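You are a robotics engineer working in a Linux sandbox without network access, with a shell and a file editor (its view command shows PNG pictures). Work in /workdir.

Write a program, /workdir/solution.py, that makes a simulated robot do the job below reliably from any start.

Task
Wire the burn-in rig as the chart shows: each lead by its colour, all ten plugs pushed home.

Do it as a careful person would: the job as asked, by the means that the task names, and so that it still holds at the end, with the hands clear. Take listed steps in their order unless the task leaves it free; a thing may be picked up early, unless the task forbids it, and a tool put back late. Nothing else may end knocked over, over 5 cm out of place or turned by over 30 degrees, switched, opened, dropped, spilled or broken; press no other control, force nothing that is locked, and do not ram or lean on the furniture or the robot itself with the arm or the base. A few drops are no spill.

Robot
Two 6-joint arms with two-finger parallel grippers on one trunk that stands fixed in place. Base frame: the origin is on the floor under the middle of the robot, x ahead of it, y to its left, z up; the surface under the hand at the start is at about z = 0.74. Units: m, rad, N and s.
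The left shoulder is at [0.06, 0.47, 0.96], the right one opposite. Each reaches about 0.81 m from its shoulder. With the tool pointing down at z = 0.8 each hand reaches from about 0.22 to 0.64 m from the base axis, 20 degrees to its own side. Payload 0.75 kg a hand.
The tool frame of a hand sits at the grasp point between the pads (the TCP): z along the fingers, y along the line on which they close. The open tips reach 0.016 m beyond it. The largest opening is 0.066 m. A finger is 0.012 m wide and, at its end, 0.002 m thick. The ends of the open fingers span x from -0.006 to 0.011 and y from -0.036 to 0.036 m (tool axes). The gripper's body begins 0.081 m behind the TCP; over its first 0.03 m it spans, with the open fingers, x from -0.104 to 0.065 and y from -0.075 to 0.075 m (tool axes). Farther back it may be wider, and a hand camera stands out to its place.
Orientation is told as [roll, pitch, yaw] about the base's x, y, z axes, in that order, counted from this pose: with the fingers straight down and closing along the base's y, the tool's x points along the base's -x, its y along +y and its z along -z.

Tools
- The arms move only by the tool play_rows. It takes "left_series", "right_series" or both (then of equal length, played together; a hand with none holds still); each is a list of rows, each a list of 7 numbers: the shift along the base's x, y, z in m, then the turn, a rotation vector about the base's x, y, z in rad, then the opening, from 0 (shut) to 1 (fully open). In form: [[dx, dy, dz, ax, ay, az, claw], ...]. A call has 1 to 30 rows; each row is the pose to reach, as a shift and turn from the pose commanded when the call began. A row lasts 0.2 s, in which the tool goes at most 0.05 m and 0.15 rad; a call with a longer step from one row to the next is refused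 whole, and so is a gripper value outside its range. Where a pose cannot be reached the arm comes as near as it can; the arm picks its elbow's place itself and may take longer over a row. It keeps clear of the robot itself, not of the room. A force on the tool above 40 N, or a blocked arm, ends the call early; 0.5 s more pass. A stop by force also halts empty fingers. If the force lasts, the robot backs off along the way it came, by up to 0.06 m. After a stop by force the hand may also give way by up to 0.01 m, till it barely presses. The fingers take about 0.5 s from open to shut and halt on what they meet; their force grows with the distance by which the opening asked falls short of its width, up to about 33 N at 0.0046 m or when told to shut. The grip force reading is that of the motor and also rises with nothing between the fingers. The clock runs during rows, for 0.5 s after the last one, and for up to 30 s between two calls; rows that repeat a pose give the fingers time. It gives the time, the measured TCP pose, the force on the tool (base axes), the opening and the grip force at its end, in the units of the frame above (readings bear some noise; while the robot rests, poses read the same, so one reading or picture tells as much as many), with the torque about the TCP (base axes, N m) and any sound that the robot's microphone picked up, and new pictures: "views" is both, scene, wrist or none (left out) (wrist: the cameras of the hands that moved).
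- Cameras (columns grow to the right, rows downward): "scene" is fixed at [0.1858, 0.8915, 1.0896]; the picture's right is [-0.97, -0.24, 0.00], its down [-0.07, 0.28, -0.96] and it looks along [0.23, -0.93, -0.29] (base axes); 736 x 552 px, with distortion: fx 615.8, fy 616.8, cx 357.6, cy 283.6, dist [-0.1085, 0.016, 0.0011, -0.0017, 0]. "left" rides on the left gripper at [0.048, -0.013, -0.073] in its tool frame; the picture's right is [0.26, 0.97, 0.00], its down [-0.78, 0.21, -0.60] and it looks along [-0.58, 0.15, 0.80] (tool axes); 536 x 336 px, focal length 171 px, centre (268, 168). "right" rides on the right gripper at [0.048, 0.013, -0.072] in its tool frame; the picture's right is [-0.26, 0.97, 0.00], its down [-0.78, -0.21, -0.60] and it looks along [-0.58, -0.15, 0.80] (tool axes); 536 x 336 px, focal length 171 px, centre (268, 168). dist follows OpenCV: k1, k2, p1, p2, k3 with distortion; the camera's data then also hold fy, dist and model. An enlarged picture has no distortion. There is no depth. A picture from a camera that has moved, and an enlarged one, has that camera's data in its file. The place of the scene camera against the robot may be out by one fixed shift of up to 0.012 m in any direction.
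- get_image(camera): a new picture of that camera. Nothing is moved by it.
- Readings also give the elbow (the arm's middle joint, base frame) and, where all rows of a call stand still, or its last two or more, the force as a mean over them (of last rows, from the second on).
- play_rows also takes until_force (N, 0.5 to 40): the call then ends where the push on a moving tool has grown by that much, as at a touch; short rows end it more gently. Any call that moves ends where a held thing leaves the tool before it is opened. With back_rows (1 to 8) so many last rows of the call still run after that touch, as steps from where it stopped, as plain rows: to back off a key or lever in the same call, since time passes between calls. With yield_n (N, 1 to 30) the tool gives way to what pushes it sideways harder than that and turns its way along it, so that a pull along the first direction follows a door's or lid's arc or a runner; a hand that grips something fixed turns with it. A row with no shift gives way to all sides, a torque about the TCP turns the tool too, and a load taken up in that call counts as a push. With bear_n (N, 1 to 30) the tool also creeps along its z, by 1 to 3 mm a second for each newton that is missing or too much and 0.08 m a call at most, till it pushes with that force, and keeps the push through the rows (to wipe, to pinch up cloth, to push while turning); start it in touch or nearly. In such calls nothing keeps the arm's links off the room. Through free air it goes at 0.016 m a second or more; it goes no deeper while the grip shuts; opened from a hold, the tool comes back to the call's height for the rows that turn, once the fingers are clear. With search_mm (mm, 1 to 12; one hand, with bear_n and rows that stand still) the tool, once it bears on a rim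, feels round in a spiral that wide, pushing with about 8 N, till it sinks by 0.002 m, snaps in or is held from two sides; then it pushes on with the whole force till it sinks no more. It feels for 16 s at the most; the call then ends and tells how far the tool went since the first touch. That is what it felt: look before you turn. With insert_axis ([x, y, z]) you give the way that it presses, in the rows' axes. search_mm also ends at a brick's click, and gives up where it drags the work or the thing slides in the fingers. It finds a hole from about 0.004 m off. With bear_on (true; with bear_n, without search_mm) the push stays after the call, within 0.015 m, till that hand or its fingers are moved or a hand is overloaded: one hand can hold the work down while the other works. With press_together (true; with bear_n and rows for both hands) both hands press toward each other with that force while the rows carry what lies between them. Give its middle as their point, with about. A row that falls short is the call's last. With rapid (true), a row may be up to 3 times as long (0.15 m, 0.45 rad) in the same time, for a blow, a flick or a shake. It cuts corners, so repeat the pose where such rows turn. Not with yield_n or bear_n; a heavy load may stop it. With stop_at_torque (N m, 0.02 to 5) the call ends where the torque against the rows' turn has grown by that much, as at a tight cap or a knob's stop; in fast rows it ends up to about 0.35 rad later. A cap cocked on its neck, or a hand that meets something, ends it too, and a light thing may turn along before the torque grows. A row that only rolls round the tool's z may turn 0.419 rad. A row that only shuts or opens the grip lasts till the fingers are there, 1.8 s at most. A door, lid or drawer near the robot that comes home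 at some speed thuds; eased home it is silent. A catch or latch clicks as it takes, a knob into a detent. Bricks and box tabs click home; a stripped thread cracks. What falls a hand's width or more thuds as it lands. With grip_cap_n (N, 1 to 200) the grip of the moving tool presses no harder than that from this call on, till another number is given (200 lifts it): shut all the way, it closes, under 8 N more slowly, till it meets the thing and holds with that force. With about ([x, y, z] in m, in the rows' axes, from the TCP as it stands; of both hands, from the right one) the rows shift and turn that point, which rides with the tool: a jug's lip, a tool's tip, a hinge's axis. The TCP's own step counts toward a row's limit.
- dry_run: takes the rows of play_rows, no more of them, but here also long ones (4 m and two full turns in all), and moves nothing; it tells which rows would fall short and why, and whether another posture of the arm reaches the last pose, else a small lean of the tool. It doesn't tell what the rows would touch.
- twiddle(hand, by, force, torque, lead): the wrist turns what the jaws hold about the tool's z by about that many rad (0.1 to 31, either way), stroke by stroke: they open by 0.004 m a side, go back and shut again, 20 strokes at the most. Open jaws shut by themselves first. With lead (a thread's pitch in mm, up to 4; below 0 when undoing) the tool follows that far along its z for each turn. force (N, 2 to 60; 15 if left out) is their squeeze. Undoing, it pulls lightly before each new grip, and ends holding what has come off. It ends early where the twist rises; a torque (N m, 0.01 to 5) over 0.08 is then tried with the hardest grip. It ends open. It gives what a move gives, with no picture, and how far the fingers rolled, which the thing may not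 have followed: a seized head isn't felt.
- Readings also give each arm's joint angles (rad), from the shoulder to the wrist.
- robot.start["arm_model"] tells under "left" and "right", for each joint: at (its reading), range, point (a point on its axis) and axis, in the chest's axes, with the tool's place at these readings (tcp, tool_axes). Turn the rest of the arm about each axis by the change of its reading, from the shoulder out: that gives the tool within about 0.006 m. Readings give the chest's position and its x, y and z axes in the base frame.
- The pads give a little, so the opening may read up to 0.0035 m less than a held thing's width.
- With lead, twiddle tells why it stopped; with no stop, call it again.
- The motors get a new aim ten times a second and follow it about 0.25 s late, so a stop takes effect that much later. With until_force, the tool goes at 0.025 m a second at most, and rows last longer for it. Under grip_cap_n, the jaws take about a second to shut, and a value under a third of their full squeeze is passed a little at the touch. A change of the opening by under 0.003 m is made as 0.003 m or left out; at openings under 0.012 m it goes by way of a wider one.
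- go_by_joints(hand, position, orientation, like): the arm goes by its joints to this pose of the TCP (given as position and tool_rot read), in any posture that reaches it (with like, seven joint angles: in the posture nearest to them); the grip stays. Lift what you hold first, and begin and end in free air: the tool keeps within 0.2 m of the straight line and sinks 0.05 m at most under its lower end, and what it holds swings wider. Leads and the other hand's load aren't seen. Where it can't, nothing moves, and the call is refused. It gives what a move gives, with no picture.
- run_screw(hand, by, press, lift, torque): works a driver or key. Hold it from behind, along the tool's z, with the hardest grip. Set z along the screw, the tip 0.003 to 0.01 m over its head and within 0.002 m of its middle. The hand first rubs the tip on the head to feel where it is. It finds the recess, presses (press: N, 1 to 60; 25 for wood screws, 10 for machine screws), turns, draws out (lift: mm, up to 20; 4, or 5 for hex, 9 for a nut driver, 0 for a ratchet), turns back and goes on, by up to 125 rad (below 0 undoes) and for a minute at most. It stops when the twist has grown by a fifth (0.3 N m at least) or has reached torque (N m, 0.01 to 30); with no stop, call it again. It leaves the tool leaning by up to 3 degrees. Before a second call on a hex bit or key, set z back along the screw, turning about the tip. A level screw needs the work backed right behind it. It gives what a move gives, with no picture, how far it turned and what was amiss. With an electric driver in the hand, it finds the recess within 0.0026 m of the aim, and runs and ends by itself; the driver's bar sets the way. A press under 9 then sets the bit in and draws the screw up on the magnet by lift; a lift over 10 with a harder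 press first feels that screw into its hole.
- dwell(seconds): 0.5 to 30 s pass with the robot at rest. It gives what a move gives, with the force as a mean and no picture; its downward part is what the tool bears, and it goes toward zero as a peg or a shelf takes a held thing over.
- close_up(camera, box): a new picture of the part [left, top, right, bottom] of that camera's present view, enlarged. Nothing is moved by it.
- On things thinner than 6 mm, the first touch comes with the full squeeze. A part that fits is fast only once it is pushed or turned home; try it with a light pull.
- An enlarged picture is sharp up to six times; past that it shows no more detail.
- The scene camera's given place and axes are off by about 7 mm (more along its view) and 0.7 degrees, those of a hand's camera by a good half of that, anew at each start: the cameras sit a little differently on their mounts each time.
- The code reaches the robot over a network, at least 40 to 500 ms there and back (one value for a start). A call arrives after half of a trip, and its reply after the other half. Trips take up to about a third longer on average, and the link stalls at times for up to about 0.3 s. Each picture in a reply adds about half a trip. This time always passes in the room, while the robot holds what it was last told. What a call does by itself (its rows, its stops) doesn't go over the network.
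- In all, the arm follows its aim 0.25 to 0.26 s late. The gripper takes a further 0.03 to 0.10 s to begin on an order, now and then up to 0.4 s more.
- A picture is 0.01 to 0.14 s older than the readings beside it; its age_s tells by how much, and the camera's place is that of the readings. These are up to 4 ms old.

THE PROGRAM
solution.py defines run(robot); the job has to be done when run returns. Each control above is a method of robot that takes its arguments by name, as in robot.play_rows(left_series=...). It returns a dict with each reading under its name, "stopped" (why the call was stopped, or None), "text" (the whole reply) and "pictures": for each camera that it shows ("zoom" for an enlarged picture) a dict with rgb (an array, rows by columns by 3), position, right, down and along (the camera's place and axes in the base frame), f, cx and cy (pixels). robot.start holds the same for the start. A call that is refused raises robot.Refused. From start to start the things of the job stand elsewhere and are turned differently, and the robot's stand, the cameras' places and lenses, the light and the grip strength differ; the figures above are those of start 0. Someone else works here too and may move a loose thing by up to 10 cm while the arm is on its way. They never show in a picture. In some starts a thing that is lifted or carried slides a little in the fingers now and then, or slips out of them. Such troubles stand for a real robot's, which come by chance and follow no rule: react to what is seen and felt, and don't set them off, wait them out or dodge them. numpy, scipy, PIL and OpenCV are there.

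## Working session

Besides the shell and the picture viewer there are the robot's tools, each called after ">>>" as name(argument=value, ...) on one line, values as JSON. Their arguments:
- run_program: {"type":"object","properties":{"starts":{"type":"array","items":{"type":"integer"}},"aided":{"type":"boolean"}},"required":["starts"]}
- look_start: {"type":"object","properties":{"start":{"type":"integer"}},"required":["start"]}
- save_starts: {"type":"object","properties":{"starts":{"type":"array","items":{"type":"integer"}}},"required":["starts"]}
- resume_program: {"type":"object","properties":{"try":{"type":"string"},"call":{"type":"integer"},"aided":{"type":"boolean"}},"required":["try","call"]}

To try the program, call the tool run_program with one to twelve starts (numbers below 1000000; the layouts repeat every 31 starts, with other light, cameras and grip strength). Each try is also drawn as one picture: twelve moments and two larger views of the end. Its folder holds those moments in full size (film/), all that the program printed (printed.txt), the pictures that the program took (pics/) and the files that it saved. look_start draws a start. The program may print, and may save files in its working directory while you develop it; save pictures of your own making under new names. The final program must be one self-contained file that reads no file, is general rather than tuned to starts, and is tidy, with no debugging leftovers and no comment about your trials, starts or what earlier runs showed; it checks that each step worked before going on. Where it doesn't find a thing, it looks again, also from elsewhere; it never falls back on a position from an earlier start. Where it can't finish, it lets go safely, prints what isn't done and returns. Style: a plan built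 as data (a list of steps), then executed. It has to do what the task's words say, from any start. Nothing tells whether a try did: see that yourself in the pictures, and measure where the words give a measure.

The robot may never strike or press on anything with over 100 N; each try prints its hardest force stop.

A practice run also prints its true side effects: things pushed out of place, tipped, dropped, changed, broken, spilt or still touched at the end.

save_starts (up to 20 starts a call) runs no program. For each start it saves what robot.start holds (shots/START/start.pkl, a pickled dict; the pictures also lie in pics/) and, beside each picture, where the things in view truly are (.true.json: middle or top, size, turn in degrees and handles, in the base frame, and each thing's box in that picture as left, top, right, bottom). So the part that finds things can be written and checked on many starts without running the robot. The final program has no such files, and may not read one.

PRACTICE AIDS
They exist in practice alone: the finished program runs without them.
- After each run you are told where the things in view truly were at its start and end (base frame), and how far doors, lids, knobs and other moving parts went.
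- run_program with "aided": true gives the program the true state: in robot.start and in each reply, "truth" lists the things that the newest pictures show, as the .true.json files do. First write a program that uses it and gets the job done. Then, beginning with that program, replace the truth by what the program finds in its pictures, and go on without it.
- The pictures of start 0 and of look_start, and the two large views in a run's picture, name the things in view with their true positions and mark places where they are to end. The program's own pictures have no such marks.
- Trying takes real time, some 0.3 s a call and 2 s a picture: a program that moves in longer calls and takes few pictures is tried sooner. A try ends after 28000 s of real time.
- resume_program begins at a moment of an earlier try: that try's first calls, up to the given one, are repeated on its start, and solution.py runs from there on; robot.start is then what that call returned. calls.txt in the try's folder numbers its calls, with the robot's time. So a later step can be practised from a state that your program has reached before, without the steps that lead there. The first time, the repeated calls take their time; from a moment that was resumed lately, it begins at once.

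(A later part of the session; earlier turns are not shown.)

```bash
cd /workdir && cat src/g_plan.py src/d_hand.py
```

```text
from fb_chart import *
# ---------------------------------------------------------------- choosing grips and places

TOE, HEEL = FINGER_OUTLINE[1:3] * [MM, 0, MM]
STAND_FRONT, STAND_TOP, SHOULDER_RADIUS = 0.178, 0.836, 0.108
# Balls, as x, y, z and radius in the tool's frame, that the robot keeps clear of its own body, and their mirror images.
HAND_BALLS = np.array([[x, side * y, z, radius] for side in (1, -1) for x, y, z, radius in (
    (2, 33, -24, 26), (-14, 52, -39, 13), (25, 15, -85, 42), (0, 48, -90, 35), (-91, 0, -104, 20))]) * MM
SEATED = np.array([-2.0, 0, 1.0]) * MM


def seated_frame(socket):
    return pose(socket_place(socket) + SEATED)


def corners(low, high, counts=(2, 2, 2)):
    return np.stack(np.meshgrid(*map(np.linspace, low, high, counts)), -1).reshape(-1, 3)


def hand_points(arm, gap):
    """Points on the fingers, the gripper's body and the camera, in the tool's frame."""
    heights = np.array([0, 8, 16, 26, 36, 46, 58, 72]) * MM
    front, rear, _, outer = finger_bounds(heights)
    fingers = [np.c_[x, side * (gap / 2 + outer), 16.5 * MM - heights]
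               for x in (front, (front + rear) / 2, rear) for side in (1, -1)]
    return np.concatenate([*fingers, corners([-0.104, -0.075, -0.14], [0.065, 0.075, -0.081], (5, 5, 2)),
                           arm.seat[:3, 3] + corners([-0.015] * 3, [0.015] * 3)])


def clearance(arm, tool, gap, sockets):
    """How far the hand is from the boxes, the plugs in these sockets, and the robot's own stand."""
    points = carry(tool, hand_points(arm, gap))
    boxes = [([0, RIG_ENDS[0], -1], [0.2, RIG_ENDS[1], RIG_TOP + 2 * MM])]
    boxes += [(socket_place(name) - [0.045, 0.01, 0.006], socket_place(name) + [0, 0.01, 0.007]) for name in sockets]
    distances = [np.maximum(low - points, points - high).max(1) for low, high in boxes]
    x, y, z = carry(inverse(arm.base) @ tool, HAND_BALLS[:, :3]).T
    from_shoulder = np.hypot(x - arm.points[1, 0], abs(y) - abs(arm.points[1, 1]))
    from_body = [np.linalg.norm(np.maximum(0, beyond), axis=0) - HAND_BALLS[:, 3] for beyond in (
        (x - STAND_FRONT, z - STAND_TOP), (from_shoulder - SHOULDER_RADIUS, abs(z - 0.9) - 0.1))]
    return min(np.min(distances), np.min(from_body))


def at_ease(arm, tool):
    """Whether the arm reaches the pose with room to spare and without a straight wrist."""
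    joints = arm.joints_for(tool)
    return joints is not None and joints[4] > 0.2 and abs(joints[3]) < 1.6


class Grip:
    """A way to take a lying plug: the tool's pose in the plug's frame with the finger tips on the table."""

    def __init__(self, arm, width, margin, back, lean, flip, roll, direct, cost):
        axes = turn(roll * X) @ tool_axes(flip, lean)
        toe, heel = axes @ TOE, axes @ HEEL
        self.arm, self.width, self.opening, self.back, self.direct, self.cost = arm, width, width + margin, back, direct, cost
        self.kind = (arm.side, back, flip, direct)
        self.info = (arm.side, 'direct' if direct else 'relay', back / MM, lean, flip, roll, margin / MM)  # DEV
        rise = (self.opening / 2 + 2 * MM) * abs(math.sin(roll)) - min(toe[2], heel[2])
        self.frame = pose([-back, 0, rise - PLUG_HEIGHT] - (toe + heel) / 2 * [1, 1, 0], axes)


def grips(arms, shape, relays=True):
    """Grips that can put the plug in straight away, and those that can only move it to a better place."""
    body = 2 * shape.half_width
    for arm, (margin, tight) in itertools.product(arms, ((12 * MM, 0), (7 * MM, 1.5))):
        for back, lean in itertools.product((14 * MM, 11 * MM, 19 * MM), (0.45, 0.55, 0.35, 0.62, 0.27)):
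            yield Grip(arm, body, margin, back, lean, 0, 0, True, tight + 8 * abs(lean - 0.44) + 300 * abs(back - 14 * MM))
        for flip, lean in itertools.product((0, math.pi) * relays, (0.0, 0.2, 0.4)):
            cost = 8 + tight + flip / 4 + lean
            for back, roll in itertools.product((14 * MM, 7 * MM, 21 * MM), (0, 0.11, -0.11, 0.22, -0.22)):
                yield Grip(arm, body, margin, back, lean, flip, roll, False, cost + 10 * abs(roll) + 100 * abs(back - 14 * MM))
            for back, roll in itertools.product((38 * MM, 50 * MM), (0, 0.25, -0.25, 0.43, -0.43)):
                yield Grip(arm, 6 * MM, margin, back, lean, flip, roll, False, cost + 3 * abs(roll) + 110 * back)


def covered(clutter, frame, low, high):
    """How many square millimetres of an oblong in the frame hold something."""
    points = np.mgrid[low[0]:high[0]:MM, low[1]:high[1]:MM, 0:1].reshape(3, -1).T
    return float(sample(clutter, cells(carry(frame, points))[None]).sum())


def crowding(clutter, frame, grip):
    """How much of other leads lies where the fingers come down and close, from 0 to 1."""
    half = grip.opening / 2 + 3 * MM
    return min(1.0, covered(clutter, frame, (-grip.back - 7 * MM, -half), (-grip.back + 7 * MM, half)) / 30)


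def can_insert(arm, frame, gap, socket, taken):
    """Whether a hand whose pose in the plug's frame is this one can push it into the socket."""
    tool = seated_frame(socket) @ frame
    return (clearance(arm, tool, gap, taken) > 1 * MM
            and at_ease(arm, shifted(tool, 5 * MM * X)) and at_ease(arm, shifted(tool, -45 * MM * X)))


def best_grip(choices, frame, socket, clutter, taken, failed=()):
    """The cheapest of the grips that the arm can make on a plug at this frame, and its cost; or None."""
    rated = []
    for grip in choices:
        room = clearance(grip.arm, frame @ grip.frame, grip.opening, taken)
        if room > -1 * MM:
            rated.append((grip.cost + 12 * crowding(clutter, frame, grip) + 1500 * max(0, 5 * MM - room)
                          + 5 * failed.count(grip.kind), grip))
    for cost, grip in sorted(rated, key=lambda pair: pair[0]):
        if at_ease(grip.arm, frame @ grip.frame) and (
                not grip.direct or can_insert(grip.arm, grip.frame, grip.width + 9 * MM, socket, taken)):
            return grip, cost
    return None, math.inf


def best_place(arms, plug, grip, socket, clutter, taken, anchor, tether):
    """A clear place where the plug can be laid with this grip and from which it can go into the socket, or None.

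    It lies no farther than the tether from the anchor, the lead's other end.
    """
    direct = [choice for choice in grips(arms, plug.shape, relays=False) if choice.cost < 1.6
              and can_insert(choice.arm, choice.frame, choice.width + 9 * MM, socket, taken)]
    crowd = cv2.blur(clutter, (31, 31)) + cv2.blur(clutter, (61, 61))
    heading, rated = heading_of(plug.frame[:3, 0]), []
    for middle in np.mgrid[-0.24:-0.06:0.012, -0.45:0.55:0.015, PLUG_HEIGHT:1].reshape(3, -1).T:
        cost = 60 * float(sample(crowd, cells(middle)[None, None])[0, 0]) + 12 * np.linalg.norm(middle - plug.middle)
        cost += 100 * max(0, np.linalg.norm(middle - anchor) - tether) + 4 * abs(middle[1] - socket_place(socket)[1])
        cost += 30 * (np.linalg.norm(middle - plug.middle) < 0.03)
        rated += [(cost + 1.5 * abs(wrapped(way - heading)), middle, way) for way in np.radians([0, 45, -45, 90, -90])]
    for cost, middle, way in sorted(rated, key=lambda entry: entry[0])[:2500]:
        axes = turn(way * Z)
        frame = pose(middle + axes[:, 0] * BODY_LENGTH / 2, axes)
        if (at_ease(grip.arm, frame @ grip.frame)
                and clearance(grip.arm, frame @ grip.frame, grip.opening, taken) > 10 * MM
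                and any(all(at_ease(choice.arm, frame @ slip @ choice.frame)
                            and clearance(choice.arm, frame @ slip @ choice.frame, choice.opening, taken) > 8 * MM
                            for slip in (pose(axes=turn(0.25 * Z)), pose(axes=turn(-0.25 * Z))))
                        for choice in direct)):
            return frame
    return None


def wiring_order(chart, plugs):
    """The (colour, socket, plug's place) to work through, so that no plug gets buried and no lead dragged."""
    jobs = []
    for colour, sockets in chart.items():
        sockets = sorted(sockets, key=SOCKETS.get)
        places = sorted((plug.middle for plug in plugs if plug.colour == colour), key=lambda place: place[1])
        if len(places) < len(sockets):
            nearest = min(sockets, key=lambda name: min([abs(socket_place(name)[1] - p[1]) for p in places], default=0))
            places = [places[0] if places and name == nearest else None for name in sockets]
        jobs += [(colour, socket, place) for socket, place in zip(sockets, places)]

    def cost(job):
        colour, socket, place = job
        if place is None:
            return 1000
        mouth, others = socket_place(socket), [other for other in jobs if other is not job and other[2] is not None]
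        buried = sum(p[0] > -0.11 and abs(p[1] - mouth[1]) < 0.055 for _, _, p in others)
        drag = sum(max(0, np.linalg.norm(mouth - p) - np.linalg.norm(place - p)) for c, _, p in others if c == colour)
        return 10 * buried + 100 * drag - 20 * place[0]

    order = []
    while jobs:
        order.append(jobs.pop(int(np.argmin([cost(job) for job in jobs]))))
    return order
from c_arm import *
# ---------------------------------------------------------------- the fingers in the picture

# A finger's outline as its camera sees it: forward edge, tip, rear edge.  Tool axes, y outward from the pad, mm.
FINGER_OUTLINE = np.array([[-23.5, 6.3, -45], [-0.7, -0.2, 16], [9.2, 0.25, 17.4], [17.8, 23.2, -30]])


def finger_edges(gap):
    """Points on both fingers' outlines, their directions, and a point inside the finger for each."""
    points, tangents, cores = [], [], []
    for side in (1, -1):
        corners = (FINGER_OUTLINE * MM + gap / 2 * Y) * [1, side, 1]
        for start, end, count in zip(corners, corners[1:], (24, 6, 24)):
            points.append(start + (end - start) * np.linspace(0.1, 0.9, count)[:, None])
            tangents += [unit(end - start)] * count
            cores += [corners.mean(0)] * count
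    return np.concatenate(points), np.array(tangents), np.array(cores)


def finger_lines(picture, seat, gap):
    points, tangents, cores = finger_edges(gap)
    pixels, ahead, inside = (picture.pixels(carry(inverse(seat), p)) for p in (points, points + MM * tangents, cores))
    normals = unit(ahead - pixels)[:, ::-1] * [1, -1]
    return points, pixels, normals * np.sign((normals * (pixels - inside)).sum(1))[:, None]


def measure_fingers(views, seat, reach):
    for picture, gap in views:
        points, pixels, normals = finger_lines(picture, seat, gap)
        offsets, found = nearest_edges(picture.grey, pixels, normals, max(1.5, reach * picture.focal / 0.08), 25)
        found &= picture.shows(carry(inverse(seat), points), 3)
        yield picture, points[found], normals[found], offsets[found], np.full(found.sum(), 0.3)


def find_seat(views, stated):
    """Where the camera truly sits on the tool, from pictures of the fingers against the table."""
    shifts = np.mgrid[-14:15:2, -14:15:2, -14:15:2].reshape(3, -1).T * MM
    score = np.zeros(len(shifts))
    for picture, gap in views:
        points, _, normals = finger_lines(picture, stated, gap)
        pixels = picture.pixels(carry(inverse(stated), points - shifts[:, None]))
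        smooth = cv2.GaussianBlur(picture.grey, (0, 0), 1.5)
        score += np.clip(sample(smooth, pixels + 3 * normals) - sample(smooth, pixels - 3 * normals), 0, 80).sum(1)
    seat = shifted(stated, shifts[np.argmax(score)])
    return fit_camera(seat, seat[:3, 3], np.diag(ARM_SPREAD[9:] ** -2.0),
                      lambda camera, reach: measure_fingers(views, camera, reach), np.array([2.5, 1.5, 1, 0.7]) * MM)


def finger_bounds(height):
    """A finger's cross-section so far above its tip: front and rear x, and inner and outer y from its pad."""
    return -0.7 * MM - 0.375 * height, 9.2 * MM + 0.2 * height, 0.1 * height, 2 * MM + 0.46 * height


def past_fingers(seat, gap, local):
    """Which of the far points, given in the camera's axes, can be seen past the fingers."""
    x, y, z = carry(seat, unit(local)[:, None] * np.arange(30, 115, 4)[:, None] * MM).T
    height, margin = 16.5 * MM - z, 2.5 * MM
    front, rear, inner, outer = finger_bounds(height)
    y = abs(y) - gap / 2
    return ~((height > -margin) & (x > front - margin) & (x < rear + margin)
             & (y > inner - margin) & (y < outer + margin)).any(0)
```

```bash
cd /workdir && cat src/h_job.py src/z_run.py
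```

```text
from g_plan import *
# ---------------------------------------------------------------- the job

CLEAR_HEIGHT = 0.14
CARRY_HEIGHT = 0.085
PUSH_FORCES = (4, 8, 12, 16, 19, 22, 24, 26, 28, 30, 32, 34, 36)
PLUG_BOX = corners([-0.05, -0.022, -0.012], [0.02, 0.022, 0.012])


def viewpoint(arm, target, distance, heading, lean):
    """The tool's pose for which the target lies amid the part of the picture that the fingers leave clear."""
    axes = tool_axes(heading, lean)
    return pose(target - axes @ (arm.seat[:3, 3] + distance * unit(np.array([-0.16, 0, 1]))), axes)


def raised(frame, height):
    return shifted(frame, max(0, height - frame[2, 3]) * Z)


class Job:
    def __init__(self, robot):
        self.arms = [Arm(robot, side) for side in ('left', 'right')]
        self.calibration = Calibration(self.arms)
        self.busy = None
        self.chart, self.seated, self.plugs = {}, {}, []
        self.cords = {colour: np.zeros(MAP_SIZE, np.float32) for colour in TINTS}
        self.fresh = np.zeros(MAP_SIZE, bool)

    # ------------------------------------------------------------ moving about

    def park(self, arm):
        arm.travel(arm.base @ pose([0.3, 0.45 * arm.sign, 1.0], tool_axes(0)),
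                   rise=CLEAR_HEIGHT - arm.tool[2, 3] if arm is self.busy else 0)
        self.busy = None if arm is self.busy else self.busy
        return True

    def withdraw(self, arm):
        """Let go of anything that is still held, close to the table, and park."""
        if arm.opening == 0:
            if arm.gap > 1 * MM and arm.tool[0, 3] < -0.03:
                arm.shift(slide(-arm.tool[2, 3] * Z), 0.01, until_force=4)
            self.let_go(arm, min(FULL_GAP, arm.gap + 8 * MM))
        return self.park(arm)

    def go(self, arm, target, height=CLEAR_HEIGHT, pace=0.04):
        """Rise, go across and come down to the target, once the other arm is out of the way."""
        if self.busy not in (None, arm):
            self.park(self.busy)
        self.busy, start = arm, arm.tool
        while height < 0.2:
            step = step_between(raised(start, height), raised(target, height))
            if all(clearance(arm, nudged(raised(start, height), part * step), arm.gap, ()) > 5 * MM
                   for part in np.linspace(0, 1, 12)):
                break
            height += 0.015
        return arm.travel(raised(target, height), target, rise=height - start[2, 3], pace=pace)

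    def lower(self, arm, target):
        """Come down to the target or to a touch; how far above the target the tool then is."""
        arm.settle(shifted(target, 17 * MM * Z), 0.8 * MM, 6)
        for _ in range(5):
            miss = step_between(arm.tool, target)
            if miss[2] > -1 * MM:
                break
            if not arm.shift(miss * [0.6, 0.6, 1, 0.6, 0.6, 0.6] - slide(1.5 * MM * Z), 5 * MM, rest=0, until_force=4):
                break
        return arm.tool[2, 3] - target[2, 3]

    # ------------------------------------------------------------ knowing where the hands are

    def sight(self, arm, pictures):
        """Correct the calibration by the rig's print in these pictures."""
        pivot = arm.tool[:3, 3]
        unhidden = past_fingers(arm.seat, arm.gap, carry(inverse(arm.camera), RIG_EDGES[0]))
        camera, information, share = sight_rig(pictures, arm.camera, pivot, self.calibration.doubt(arm, pivot), unhidden)
        trace('sight', share, step_between(arm.camera, camera, pivot) / MM)  # DEV
        if share > 0.55:
            self.calibration.add_sighting(arm, camera, information, pivot)
        return share > 0.55

    def find_camera(self, arm):
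        """Measure how the camera sits on the hand, from the fingers in its picture."""
        for y in (0.25, 0.35, 0.15):
            self.go(arm, arm.base @ pose([0.33, y * arm.sign, 0.86], tool_axes(1.3 * arm.sign, -0.1)), 0)
            views = []
            for gap in (20 * MM, FULL_GAP):
                arm.grip(gap)
                views.append((arm.look(), arm.gap))
            seat, information, agreeing = find_seat(views, arm.stated_seat)
            trace('seat', agreeing, step_between(arm.stated_seat, seat) / MM)  # DEV
            if agreeing > 100:
                self.calibration.add_seat(arm, seat, loosened(information, 2))
                return True
        return False

    def find_rig(self, arm):
        """Find the rig by the source's label, then sight its print from several sides."""
        pivot, doubt = np.array([0.03, 0, RIG_TOP]), np.diag(np.array([0.004, 0.004, 0.008, 0.035, 0.035, 0.025]) ** 2)
        for y, distance, lean in ((0.02, 0.3, 0.5), (0.1, 0.34, 0.4), (-0.06, 0.36, 0.55)):
            self.go(arm, arm.base @ viewpoint(arm, np.array([0.52, y * arm.sign, 0.8]), distance, 0, lean), 0)
            wide, in_base = arm.look(), inverse(arm.base) @ arm.camera
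            rig, _ = search_rig(wide, in_base)
            pictures = [wide, arm.zoom(carry(arm.base @ rig, corners([0, -0.11, 0.03], [0.11, 0.11, RIG_TOP])))]
            camera, share = inverse(rig) @ in_base, 0.0
            for _ in range(3):
                unhidden = past_fingers(arm.seat, arm.gap, carry(inverse(camera), RIG_EDGES[0]))
                camera, information, share = sight_rig(pictures, camera, pivot, doubt, unhidden)
            trace('lock', share)  # DEV
            if share > 0.75:
                break
        else:
            return False
        if not self.calibration.sightings:
            self.calibration.place_rig(rig)
        self.calibration.add_sighting(arm, camera, loosened(information, 25), pivot)
        sighted = 0
        for y, distance, heading, lean in ((0.03, 0.17, -0.3, 0.6), (0.25, 0.16, 0.1, 0.5), (0.2, 0.2, 0.9, 0.3)):
            self.go(arm, viewpoint(arm, np.array([0, y * arm.sign, 0.045]), distance, heading * arm.sign, lean), 0)
            sighted += self.sight(arm, [arm.look()])
        return sighted >= 2

    # ------------------------------------------------------------ looking for plugs

    def hidden(self, arm, picture):
        return lambda local: behind_fingers(picture, arm.seat, arm.gap, local)

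    def lying_plugs(self, arm, picture, colours, level=0.0, slack=0.5):
        table, camera = table_colour(picture, arm.camera), arm.camera
        arm.table = arm.table if table is None else table
        plugs, maps, seen = find_plugs(picture, camera, arm.table, self.hidden(arm, picture), colours, level, slack)

        def is_seated(plug):
            ray = unit(plug.middle - camera[:3, 3])
            return any(np.linalg.norm(np.cross(socket_place(socket) - BODY_LENGTH / 2 * X - camera[:3, 3], ray)) < 0.012
                       for socket, colour in self.seated.items() if colour == plug.colour)

        return [plug for plug in plugs if not is_seated(plug)], maps, seen

    def look_down(self, y, x=0.355, on_boxes=False):
        """Look at a strip of the table from above, and note the plugs and cords in it."""
        target = np.array([x, np.clip(carry(inverse(self.arms[0].base), y * Y)[1], -0.55, 0.55), TABLE])
        arm = self.busy if self.busy and abs(target[1]) < 0.06 else self.arms[int(target[1] < 0)]
        arm.opening = FULL_GAP
        self.go(arm, arm.base @ viewpoint(arm, target, 0.42, 1.57 * arm.sign, -0.16))
        picture = arm.zoom(carry(arm.base, target + np.outer([-0.2, 0.2], X) + 0.08 * on_boxes * X))
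        self.sight(arm, [picture])
        plugs, maps, seen = self.lying_plugs(arm, picture, list(TINTS))
        for colour, strength in maps.items():
            self.cords[colour][seen] = strength[seen] > 0.6
        self.fresh |= seen
        if on_boxes:
            plugs += self.lying_plugs(arm, picture, list(TINTS), RIG_TOP)[0]
        for plug in plugs:
            self.plugs = [known for known in self.plugs if known.colour != plug.colour
                          or np.linalg.norm(known.middle - plug.middle) > 0.03] + [plug]
        return plugs

    def sweep(self, ys, enough, **options):
        for y in ys:
            if enough():
                break
            self.look_down(y, **options)

    def survey(self, arm):
        """Look over the arm's half of the table."""
        middle = carry(arm.base, [0.355, 0, TABLE])[1]
        self.sweep(middle + arm.sign * np.array([0.05, 0.18, 0.31, 0.44]), lambda: False)
        return True

    def find(self, colour, count):
        """Search the whole table, and then the boxes' tops, until so many free plugs of the colour are known."""
        def enough():
            return sum(plug.colour == colour for plug in self.plugs) >= count

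        side = self.busy.sign if self.busy else 1
        self.sweep(side * np.arange(0.55, -0.56, -0.11), enough, x=0.39, on_boxes=True)
        self.sweep(side * np.arange(-0.5, 0.51, 0.125), enough, x=0.3)
        return enough()

    def complete_survey(self):
        return all([self.find(colour, 2) for colour in self.chart])

    def open_work(self):
        """The (colour, socket, plug's place) of the plugs that are not yet home, in the order of work."""
        if self.seated:
            for colour, sockets in self.chart.items():
                self.plugs = [plug for plug in self.plugs if plug.colour != colour]
                self.find(colour, sum(socket not in self.seated for socket in sockets))
        return wiring_order({colour: [socket for socket in sockets if socket not in self.seated]
                             for colour, sockets in self.chart.items()}, self.plugs)

    def locate(self, colour, place):
        """The free plug of this colour that lies nearest the place where it was last seen, or None."""
        self.plugs = [plug for plug in self.plugs if plug.colour != colour]
        if place is not None:
            for shift in (0, 0.1, -0.1):
                self.look_down(place[1] + shift, on_boxes=place[2] > 0.04)
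                near = [plug for plug in self.plugs if plug.colour == colour and np.linalg.norm(plug.middle - place) < 0.15]
                if near:
                    return min(near, key=lambda plug: np.linalg.norm(plug.middle - place))
        self.find(colour, 2 - list(self.seated.values()).count(colour))
        return min((plug for plug in self.plugs if plug.colour == colour), default=None,
                   key=lambda plug: 0 if place is None else np.linalg.norm(plug.middle - place))

    def clutter(self, colour):
        return np.max([cord for other, cord in self.cords.items() if other != colour], 0)

    def measure_plug(self, arm, picture, colour, guess, doubt):
        """The plug's frame near the guessed one, and the share of its outline that agrees."""
        camera, _, share = fit_plug(picture, np.array(TINTS[colour]) * 150 / arm.table, shape_of(colour),
                                    inverse(guess) @ arm.camera, np.diag(np.square(doubt)), self.hidden(arm, picture))
        return arm.camera @ inverse(camera), share

    def measure_held(self, arm, colour, held):
        """How the plug sits in the fingers, as its frame in the tool's, or None if it isn't made out."""
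        guess = arm.tool @ held
        picture = arm.zoom(carry(guess, PLUG_BOX))
        doubt = [2 * MM, 0.7 * MM, 2 * MM, 0.05 if shape_of(colour) is FLAT else 0.001, 0.1, 0.05]
        best = None, 0.0
        for pitch, along, up in sorted(itertools.product((0, 0.25, -0.25, 0.5, -0.5), (0, 6, -6), (0, 5, -5)),
                                       key=lambda slip: np.abs(slip) @ [24, 1, 1.2]):
            slipped = guess @ nudged(np.eye(4), np.r_[along * MM, 0, up * MM, 0, pitch, 0], -BODY_LENGTH / 2 * X)
            best = max(best, self.measure_plug(arm, picture, colour, slipped, doubt), key=lambda fit: fit[1])
            if best[1] > 0.8:
                break
        trace('held', best[1], best[0] is not None and step_between(np.eye(4), inverse(guess) @ best[0]) / MM)  # DEV
        return inverse(arm.tool) @ best[0] if best[1] > 0.55 else None

    def at_socket(self, colour, socket):
        """Look at a socket from above; the plug that sticks in it, or None."""
        home, across = seated_frame(socket), carry(inverse(self.arms[0].base), socket_place(socket))[1]
        arm = self.busy if self.busy and abs(across) < 0.05 else self.arms[int(across < 0)]
        arm.opening = FULL_GAP
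        for lean in (0.1, 0.4):
            self.go(arm, viewpoint(arm, carry(home, -BODY_LENGTH / 2 * X), 0.2, 0, lean), 0.12)
            picture = arm.zoom(carry(home, PLUG_BOX))
            fits = [self.measure_plug(arm, picture, colour, shifted(home, -out * X), [2 * MM, MM, MM, 0.03, 0.06, 0.06])
                    for out in (0, 5 * MM)]
            frame, share = max(fits, key=lambda fit: fit[1])
            trace('at socket', socket, share, step_between(home, frame) / MM)  # DEV
            if share > 0.65 and (abs(frame[:3, 3] - home[:3, 3]) < [10 * MM, 3 * MM, 5 * MM]).all():
                return Plug(colour, frame, share)
        return None

    def check(self, colour, socket):
        """Whether the plug that snapped into this socket is still home."""
        plug = self.at_socket(colour, socket) if socket in self.seated else None
        if plug is None or plug.frame[0, 3] < SEATED[0] - 2.5 * MM:
            self.seated.pop(socket, None)
        return socket in self.seated

    # ------------------------------------------------------------ the chart

    def look_at_chart(self, arm, region):
        """Find the chart in this region, then read what an enlarged picture shows of it."""
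        picture = arm.zoom(region)
        layouts = [(len(chart_labels(picture, *layout)), layout[1]) for layout in chart_layouts(picture)]
        if not layouts:
            return {}
        outline = cv2.perspectiveTransform(CHART_OUTLINE[None], max(layouts, key=lambda layout: layout[0])[1])[0]
        picture = arm.zoom(carry(arm.camera, picture.rays(outline)))
        return max((chart_labels(picture, *layout) for layout in chart_layouts(picture)), key=len, default={})

    def read_chart(self, arm):
        """Read the chart from one place after another until two readings agree on each label, or on all but one."""
        votes = {place: collections.Counter() for place in itertools.product(TINTS, (0, 1))}
        arm.opening = FULL_GAP
        for (distance, lean), y in itertools.product(((0.5, 0.85), (0.44, 0.72), (0.5, 1.0)), (-0.03, 0.07, -0.13, 0.17, -0.23)):
            middle = np.array([0.32, y, 0.115])
            self.go(arm, viewpoint(arm, middle, distance, -0.3 * arm.sign, lean), 0)
            for place, socket in self.look_at_chart(arm, middle + corners([-0.14, -0.3, -0.15], [0.1, 0.3, 0.12])).items():
                votes[place][socket] += 1
            named = {place: socket for place, count in votes.items() for socket, times in count.most_common(1) if times > 1}
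            unnamed = [socket for socket in SOCKETS if socket not in named.values()]
            trace('chart', len(named), sum(map(len, votes.values())))  # DEV
            if len(unnamed) == len(votes) - len(named) <= 1:
                self.chart = {colour: [named.get((colour, end)) or unnamed[0] for end in (0, 1)] for colour in TINTS}
                return True
        return False

    # ------------------------------------------------------------ handling plugs

    def holds(self, arm, width):
        return 0.55 * width - 1 * MM < arm.gap < width + 1 * MM

    def let_go(self, arm, opening):
        arm.grip(opening)
        arm.shift(slide(0.03 * unit(Z - arm.tool[:3, 2] * [0.5, 0.5, 0])))
        self.fresh[:] = False

    def look_closely(self, plug, grip):
        """Hover over the lying plug, turned for the grip, and see it anew; None if it is no longer there."""
        arm, axes = grip.arm, (plug.level @ grip.frame)[:3, :3]
        hover = pose(plug.middle + 0.085 * Z - 0.04 * axes[:, 2] * [1, 1, 0], axes)
        while clearance(arm, hover, FULL_GAP, self.seated) < 8 * MM and hover[2, 3] < 0.2:
            hover = shifted(hover, 0.01 * Z)
        arm.opening = FULL_GAP
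        if not self.go(arm, hover):
            return None
        picture = arm.zoom(carry(plug.level, PLUG_BOX * [1.5, 2, 1]))
        found = self.lying_plugs(arm, picture, [plug.colour], RIG_TOP * plug.on_box, 2.0)[0]
        return next((seen for seen in found if np.linalg.norm(seen.middle - plug.middle) < 12 * MM
                     and seen.frame[:3, 0] @ plug.frame[:3, 0] > 0.95), None)

    def pick(self, plug, grip, floor):
        """Take the plug with the finger tips at this height; its frame in the tool's, or None."""
        arm, target = grip.arm, shifted(plug.level, (floor + PLUG_HEIGHT - plug.level[2, 3]) * Z) @ grip.frame
        arm.opening = grip.opening
        self.go(arm, shifted(target, 0.022 * Z), target[2, 3] + 0.06, 0.02)
        above = self.lower(arm, target)
        trace('lowered', step_between(target, arm.tool) / MM)  # DEV
        if above < 9 * MM:
            held = inverse(arm.tool) @ plug.frame
            arm.grip(0)
            trace('gripped', arm.gap / MM)  # DEV
            if self.holds(arm, grip.width):
                nose = unit(held[:3, 0] * [1, 0, 1])
                side = Y * np.sign(held[1, 1])
                return pose(held[:3, 3] * [1, 0, 1], np.c_[nose, side, np.cross(nose, side)])
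        self.let_go(arm, grip.opening)
        return None

    def lay_down(self, grip, frame):
        """Lay the held plug on the table at this frame; about where it then lies, also if it slips on the way."""
        arm, target = grip.arm, shifted(frame @ grip.frame, 1 * MM * Z)
        if self.holds(arm, grip.width) and self.go(arm, shifted(target, 0.022 * Z), CARRY_HEIGHT, 0.02):
            self.lower(arm, target)
        trace('laid', arm.gap / MM, step_between(target, arm.tool) / MM)  # DEV
        place = carry(arm.tool @ inverse(grip.frame), -BODY_LENGTH / 2 * X) * [1, 1, 0]
        self.let_go(arm, grip.opening)
        return place

    def probe(self, arm, colour, held, home, tag):  # DEV
        pivot, wide = arm.tool[:3, 3], arm.look()  # DEV
        unhidden = past_fingers(arm.seat, arm.gap, carry(inverse(arm.camera), RIG_EDGES[0]))  # DEV
        camera, _, share = sight_rig([wide], arm.camera, pivot, np.diag(np.square([0.002] * 3 + [0.02] * 3)), unhidden)  # DEV
        now = self.measure_held(arm, colour, held)  # DEV
        if now is not None: trace('PROBE', tag, share, 'flex', step_between(arm.camera, camera, pivot) / MM, 'plug', step_between(home, camera @ inverse(arm.seat) @ now) / MM)  # DEV

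    def insert(self, grip, colour, socket, held):
        """Carry the held plug to the socket and push it home; whether it snapped in."""
        arm, home, nose = grip.arm, seated_frame(socket), shape_of(colour).nose_length

        def before(distance, height=0.0):
            return shifted(home @ inverse(held), [-distance, 0, height])

        if not self.go(arm, before(0.045, 0.012), CARRY_HEIGHT, 0.025):
            return False
        for _ in range(4):
            for distance in (0.03, 0.018):
                self.sight(arm, [arm.look()])
                held = self.measure_held(arm, colour, held) if self.holds(arm, grip.width) else None
                if held is None or not can_insert(arm, inverse(held), grip.width + 6 * MM, socket, self.seated):
                    return False
                arm.settle(before(distance), 1.5 * MM)
            for distance in nose + np.array([6, 4, 2.5, 1.5, 0.5, -0.5, -1.5, -2.5, -3.5]) * MM:
                arm.shift(0.9 * step_between(arm.tool, before(distance)))
                trace('near', distance / MM, step_between(home, arm.tool @ held) / MM, arm.force)  # DEV
            entered = arm.tool[:3, 3]
            if arm.push(PUSH_FORCES, lambda: self.holds(arm, grip.width)
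                        and (abs(arm.tool[:3, 3] - entered) < [14 * MM, 3 * MM, 3 * MM]).all()):
                trace('snap', step_between(home, arm.tool @ held) / MM)  # DEV
                return True
            trace('no snap', step_between(home, arm.tool @ held) / MM)  # DEV
            self.probe(arm, colour, held, home, 'out')  # DEV
            arm.shift(slide(-0.03 * X), 0.01)
        return False

    def place_for(self, plug, grip, socket, looks):
        """Where to lay a plug that can't go straight into its socket, with so many fresh looks at the place."""
        ends = [socket_place(name) for name, colour in self.seated.items() if colour == plug.colour]
        ends += [other.middle for other in self.plugs if other.colour == plug.colour and other is not plug]
        anchor = ends[0] if ends else plug.middle
        tether = max(0.3, np.linalg.norm(plug.middle - anchor), np.linalg.norm(socket_place(socket) - anchor) + 0.06)
        for left in range(looks, -1, -1):
            frame = best_place(self.arms, plug, grip, socket, self.clutter(plug.colour), self.seated, anchor, tether)
            if frame is None or not left or sample(np.uint8(self.fresh), cells(carry(frame, PLUG_BOX))[None]).all():
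                return frame
            self.look_down(frame[1, 3])

    def plug_in(self, colour, socket, place):
        """Bring the plug of this colour that was last seen at the place into the socket; whether it is home."""
        failed = []
        for _ in range(10):
            trace('TRY', colour, socket)  # DEV
            near = place is not None and np.linalg.norm(place[:2] - socket_place(socket)[:2] + [0.015, 0]) < 0.02
            sticking = self.at_socket(colour, socket) if near else None
            plug = sticking or self.locate(colour, place)
            if plug is None:
                return False
            place, clutter = plug.middle, self.clutter(colour) * (not sticking)
            grip, cost = best_grip(grips(self.arms, plug.shape, not sticking), plug.level, socket, clutter, self.seated, failed)
            if grip is None:
                trace('NO GRIP', plug.frame[:3, 3] / MM, math.degrees(heading_of(plug.frame[:3, 0])))  # DEV
                return False
            arm, spot = grip.arm, None if grip.direct else self.place_for(plug, grip, socket, 2)
            trace('GRIP', plug.frame[:3, 3] / MM, math.degrees(heading_of(plug.frame[:3, 0])), grip.info, cost, spot is not None and (spot[:3, 3] / MM, math.degrees(heading_of(spot[:3, 0]))))  # DEV
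            seen = sticking or (grip.direct or spot is not None) and self.look_closely(plug, grip)
            floor = plug.middle[2] - 8 * MM if sticking else RIG_TOP + 3 * MM if plug.on_box else -3 * MM
            held = self.pick(seen, grip, floor) if seen else None
            if held is None:
                trace('NOT PICKED', bool(seen))  # DEV
                failed.append(grip.kind)
                continue
            if sticking:
                arm.shift(slide(-0.03 * X), 0.01)
            if grip.direct and self.insert(grip, colour, socket, held):
                self.let_go(arm, grip.width + 8 * MM)
                self.seated[socket] = colour
                trace('SEATED', socket)  # DEV
                return True
            if grip.direct:
                trace('INSERT FAILED', arm.gap / MM)  # DEV
                spot = self.place_for(plug, grip, socket, 0) if self.holds(arm, grip.width) else None
            place, failed = self.lay_down(grip, plug.level if spot is None else spot), []
        return False
from h_job import *
# ---------------------------------------------------------------- the plan

Step = collections.namedtuple('Step', 'text action arguments vital')


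def preparing_steps(job):
    steps = [Step(f'move the {arm.side} arm aside', job.park, (arm,), True) for arm in job.arms]
    for arm in job.arms:
        steps += [Step(f'find the {arm.side} camera on its hand', job.find_camera, (arm,), True),
                  Step(f'find the rig with the {arm.side} hand', job.find_rig, (arm,), True),
                  Step(f'look over the {arm.side} half of the table', job.survey, (arm,), True)]
    return steps + [Step('read the chart', job.read_chart, (job.arms[1],), True),
                    Step('find all plugs', job.complete_survey, (), False)]


def wiring_steps(job):
    """Put in the plugs that are not home, then look at every socket."""
    steps = [Step(f'plug the {colour} lead into {socket}', job.plug_in, (colour, socket, place), False)
             for colour, socket, place in job.open_work()]
    colours = {socket: colour for colour, sockets in job.chart.items() for socket in sockets}
    return steps + [Step(f'see the {colours[socket]} plug home in {socket}', job.check, (colours[socket], socket), False)
                    for socket in SOCKETS]


def leaving_steps(job):
    return [Step(f'clear the {arm.side} hand', job.withdraw, (arm,), False) for arm in job.arms]


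def execute(robot, steps):
    """Carry out the steps, up to the first vital one that fails; the texts of those that failed."""
    failures = []
    for step in steps:
        try:
            done = step.action(*step.arguments)
        except robot.Refused as refusal:
            print(f'Refused while trying to {step.text}: {refusal}')
            return failures + [step.text]
        if not done:
            trace('FAILED', step.text)  # DEV
            failures.append(step.text)
            if step.vital:
                break
    return failures


def run(robot):
    robot = Recorder(robot)  # DEV
    job = Job(robot)
    robot.job = job  # DEV
    failures = execute(robot, preparing_steps(job))
    for _ in range(3 if job.chart else 0):
        failures = execute(robot, wiring_steps(job))
        if not failures:
            break
    failures += execute(robot, leaving_steps(job))
    for text in failures:
        print('Not done:', text)
    print(f'{len(job.seated)} of {len(SOCKETS)} plugs are home.')
```

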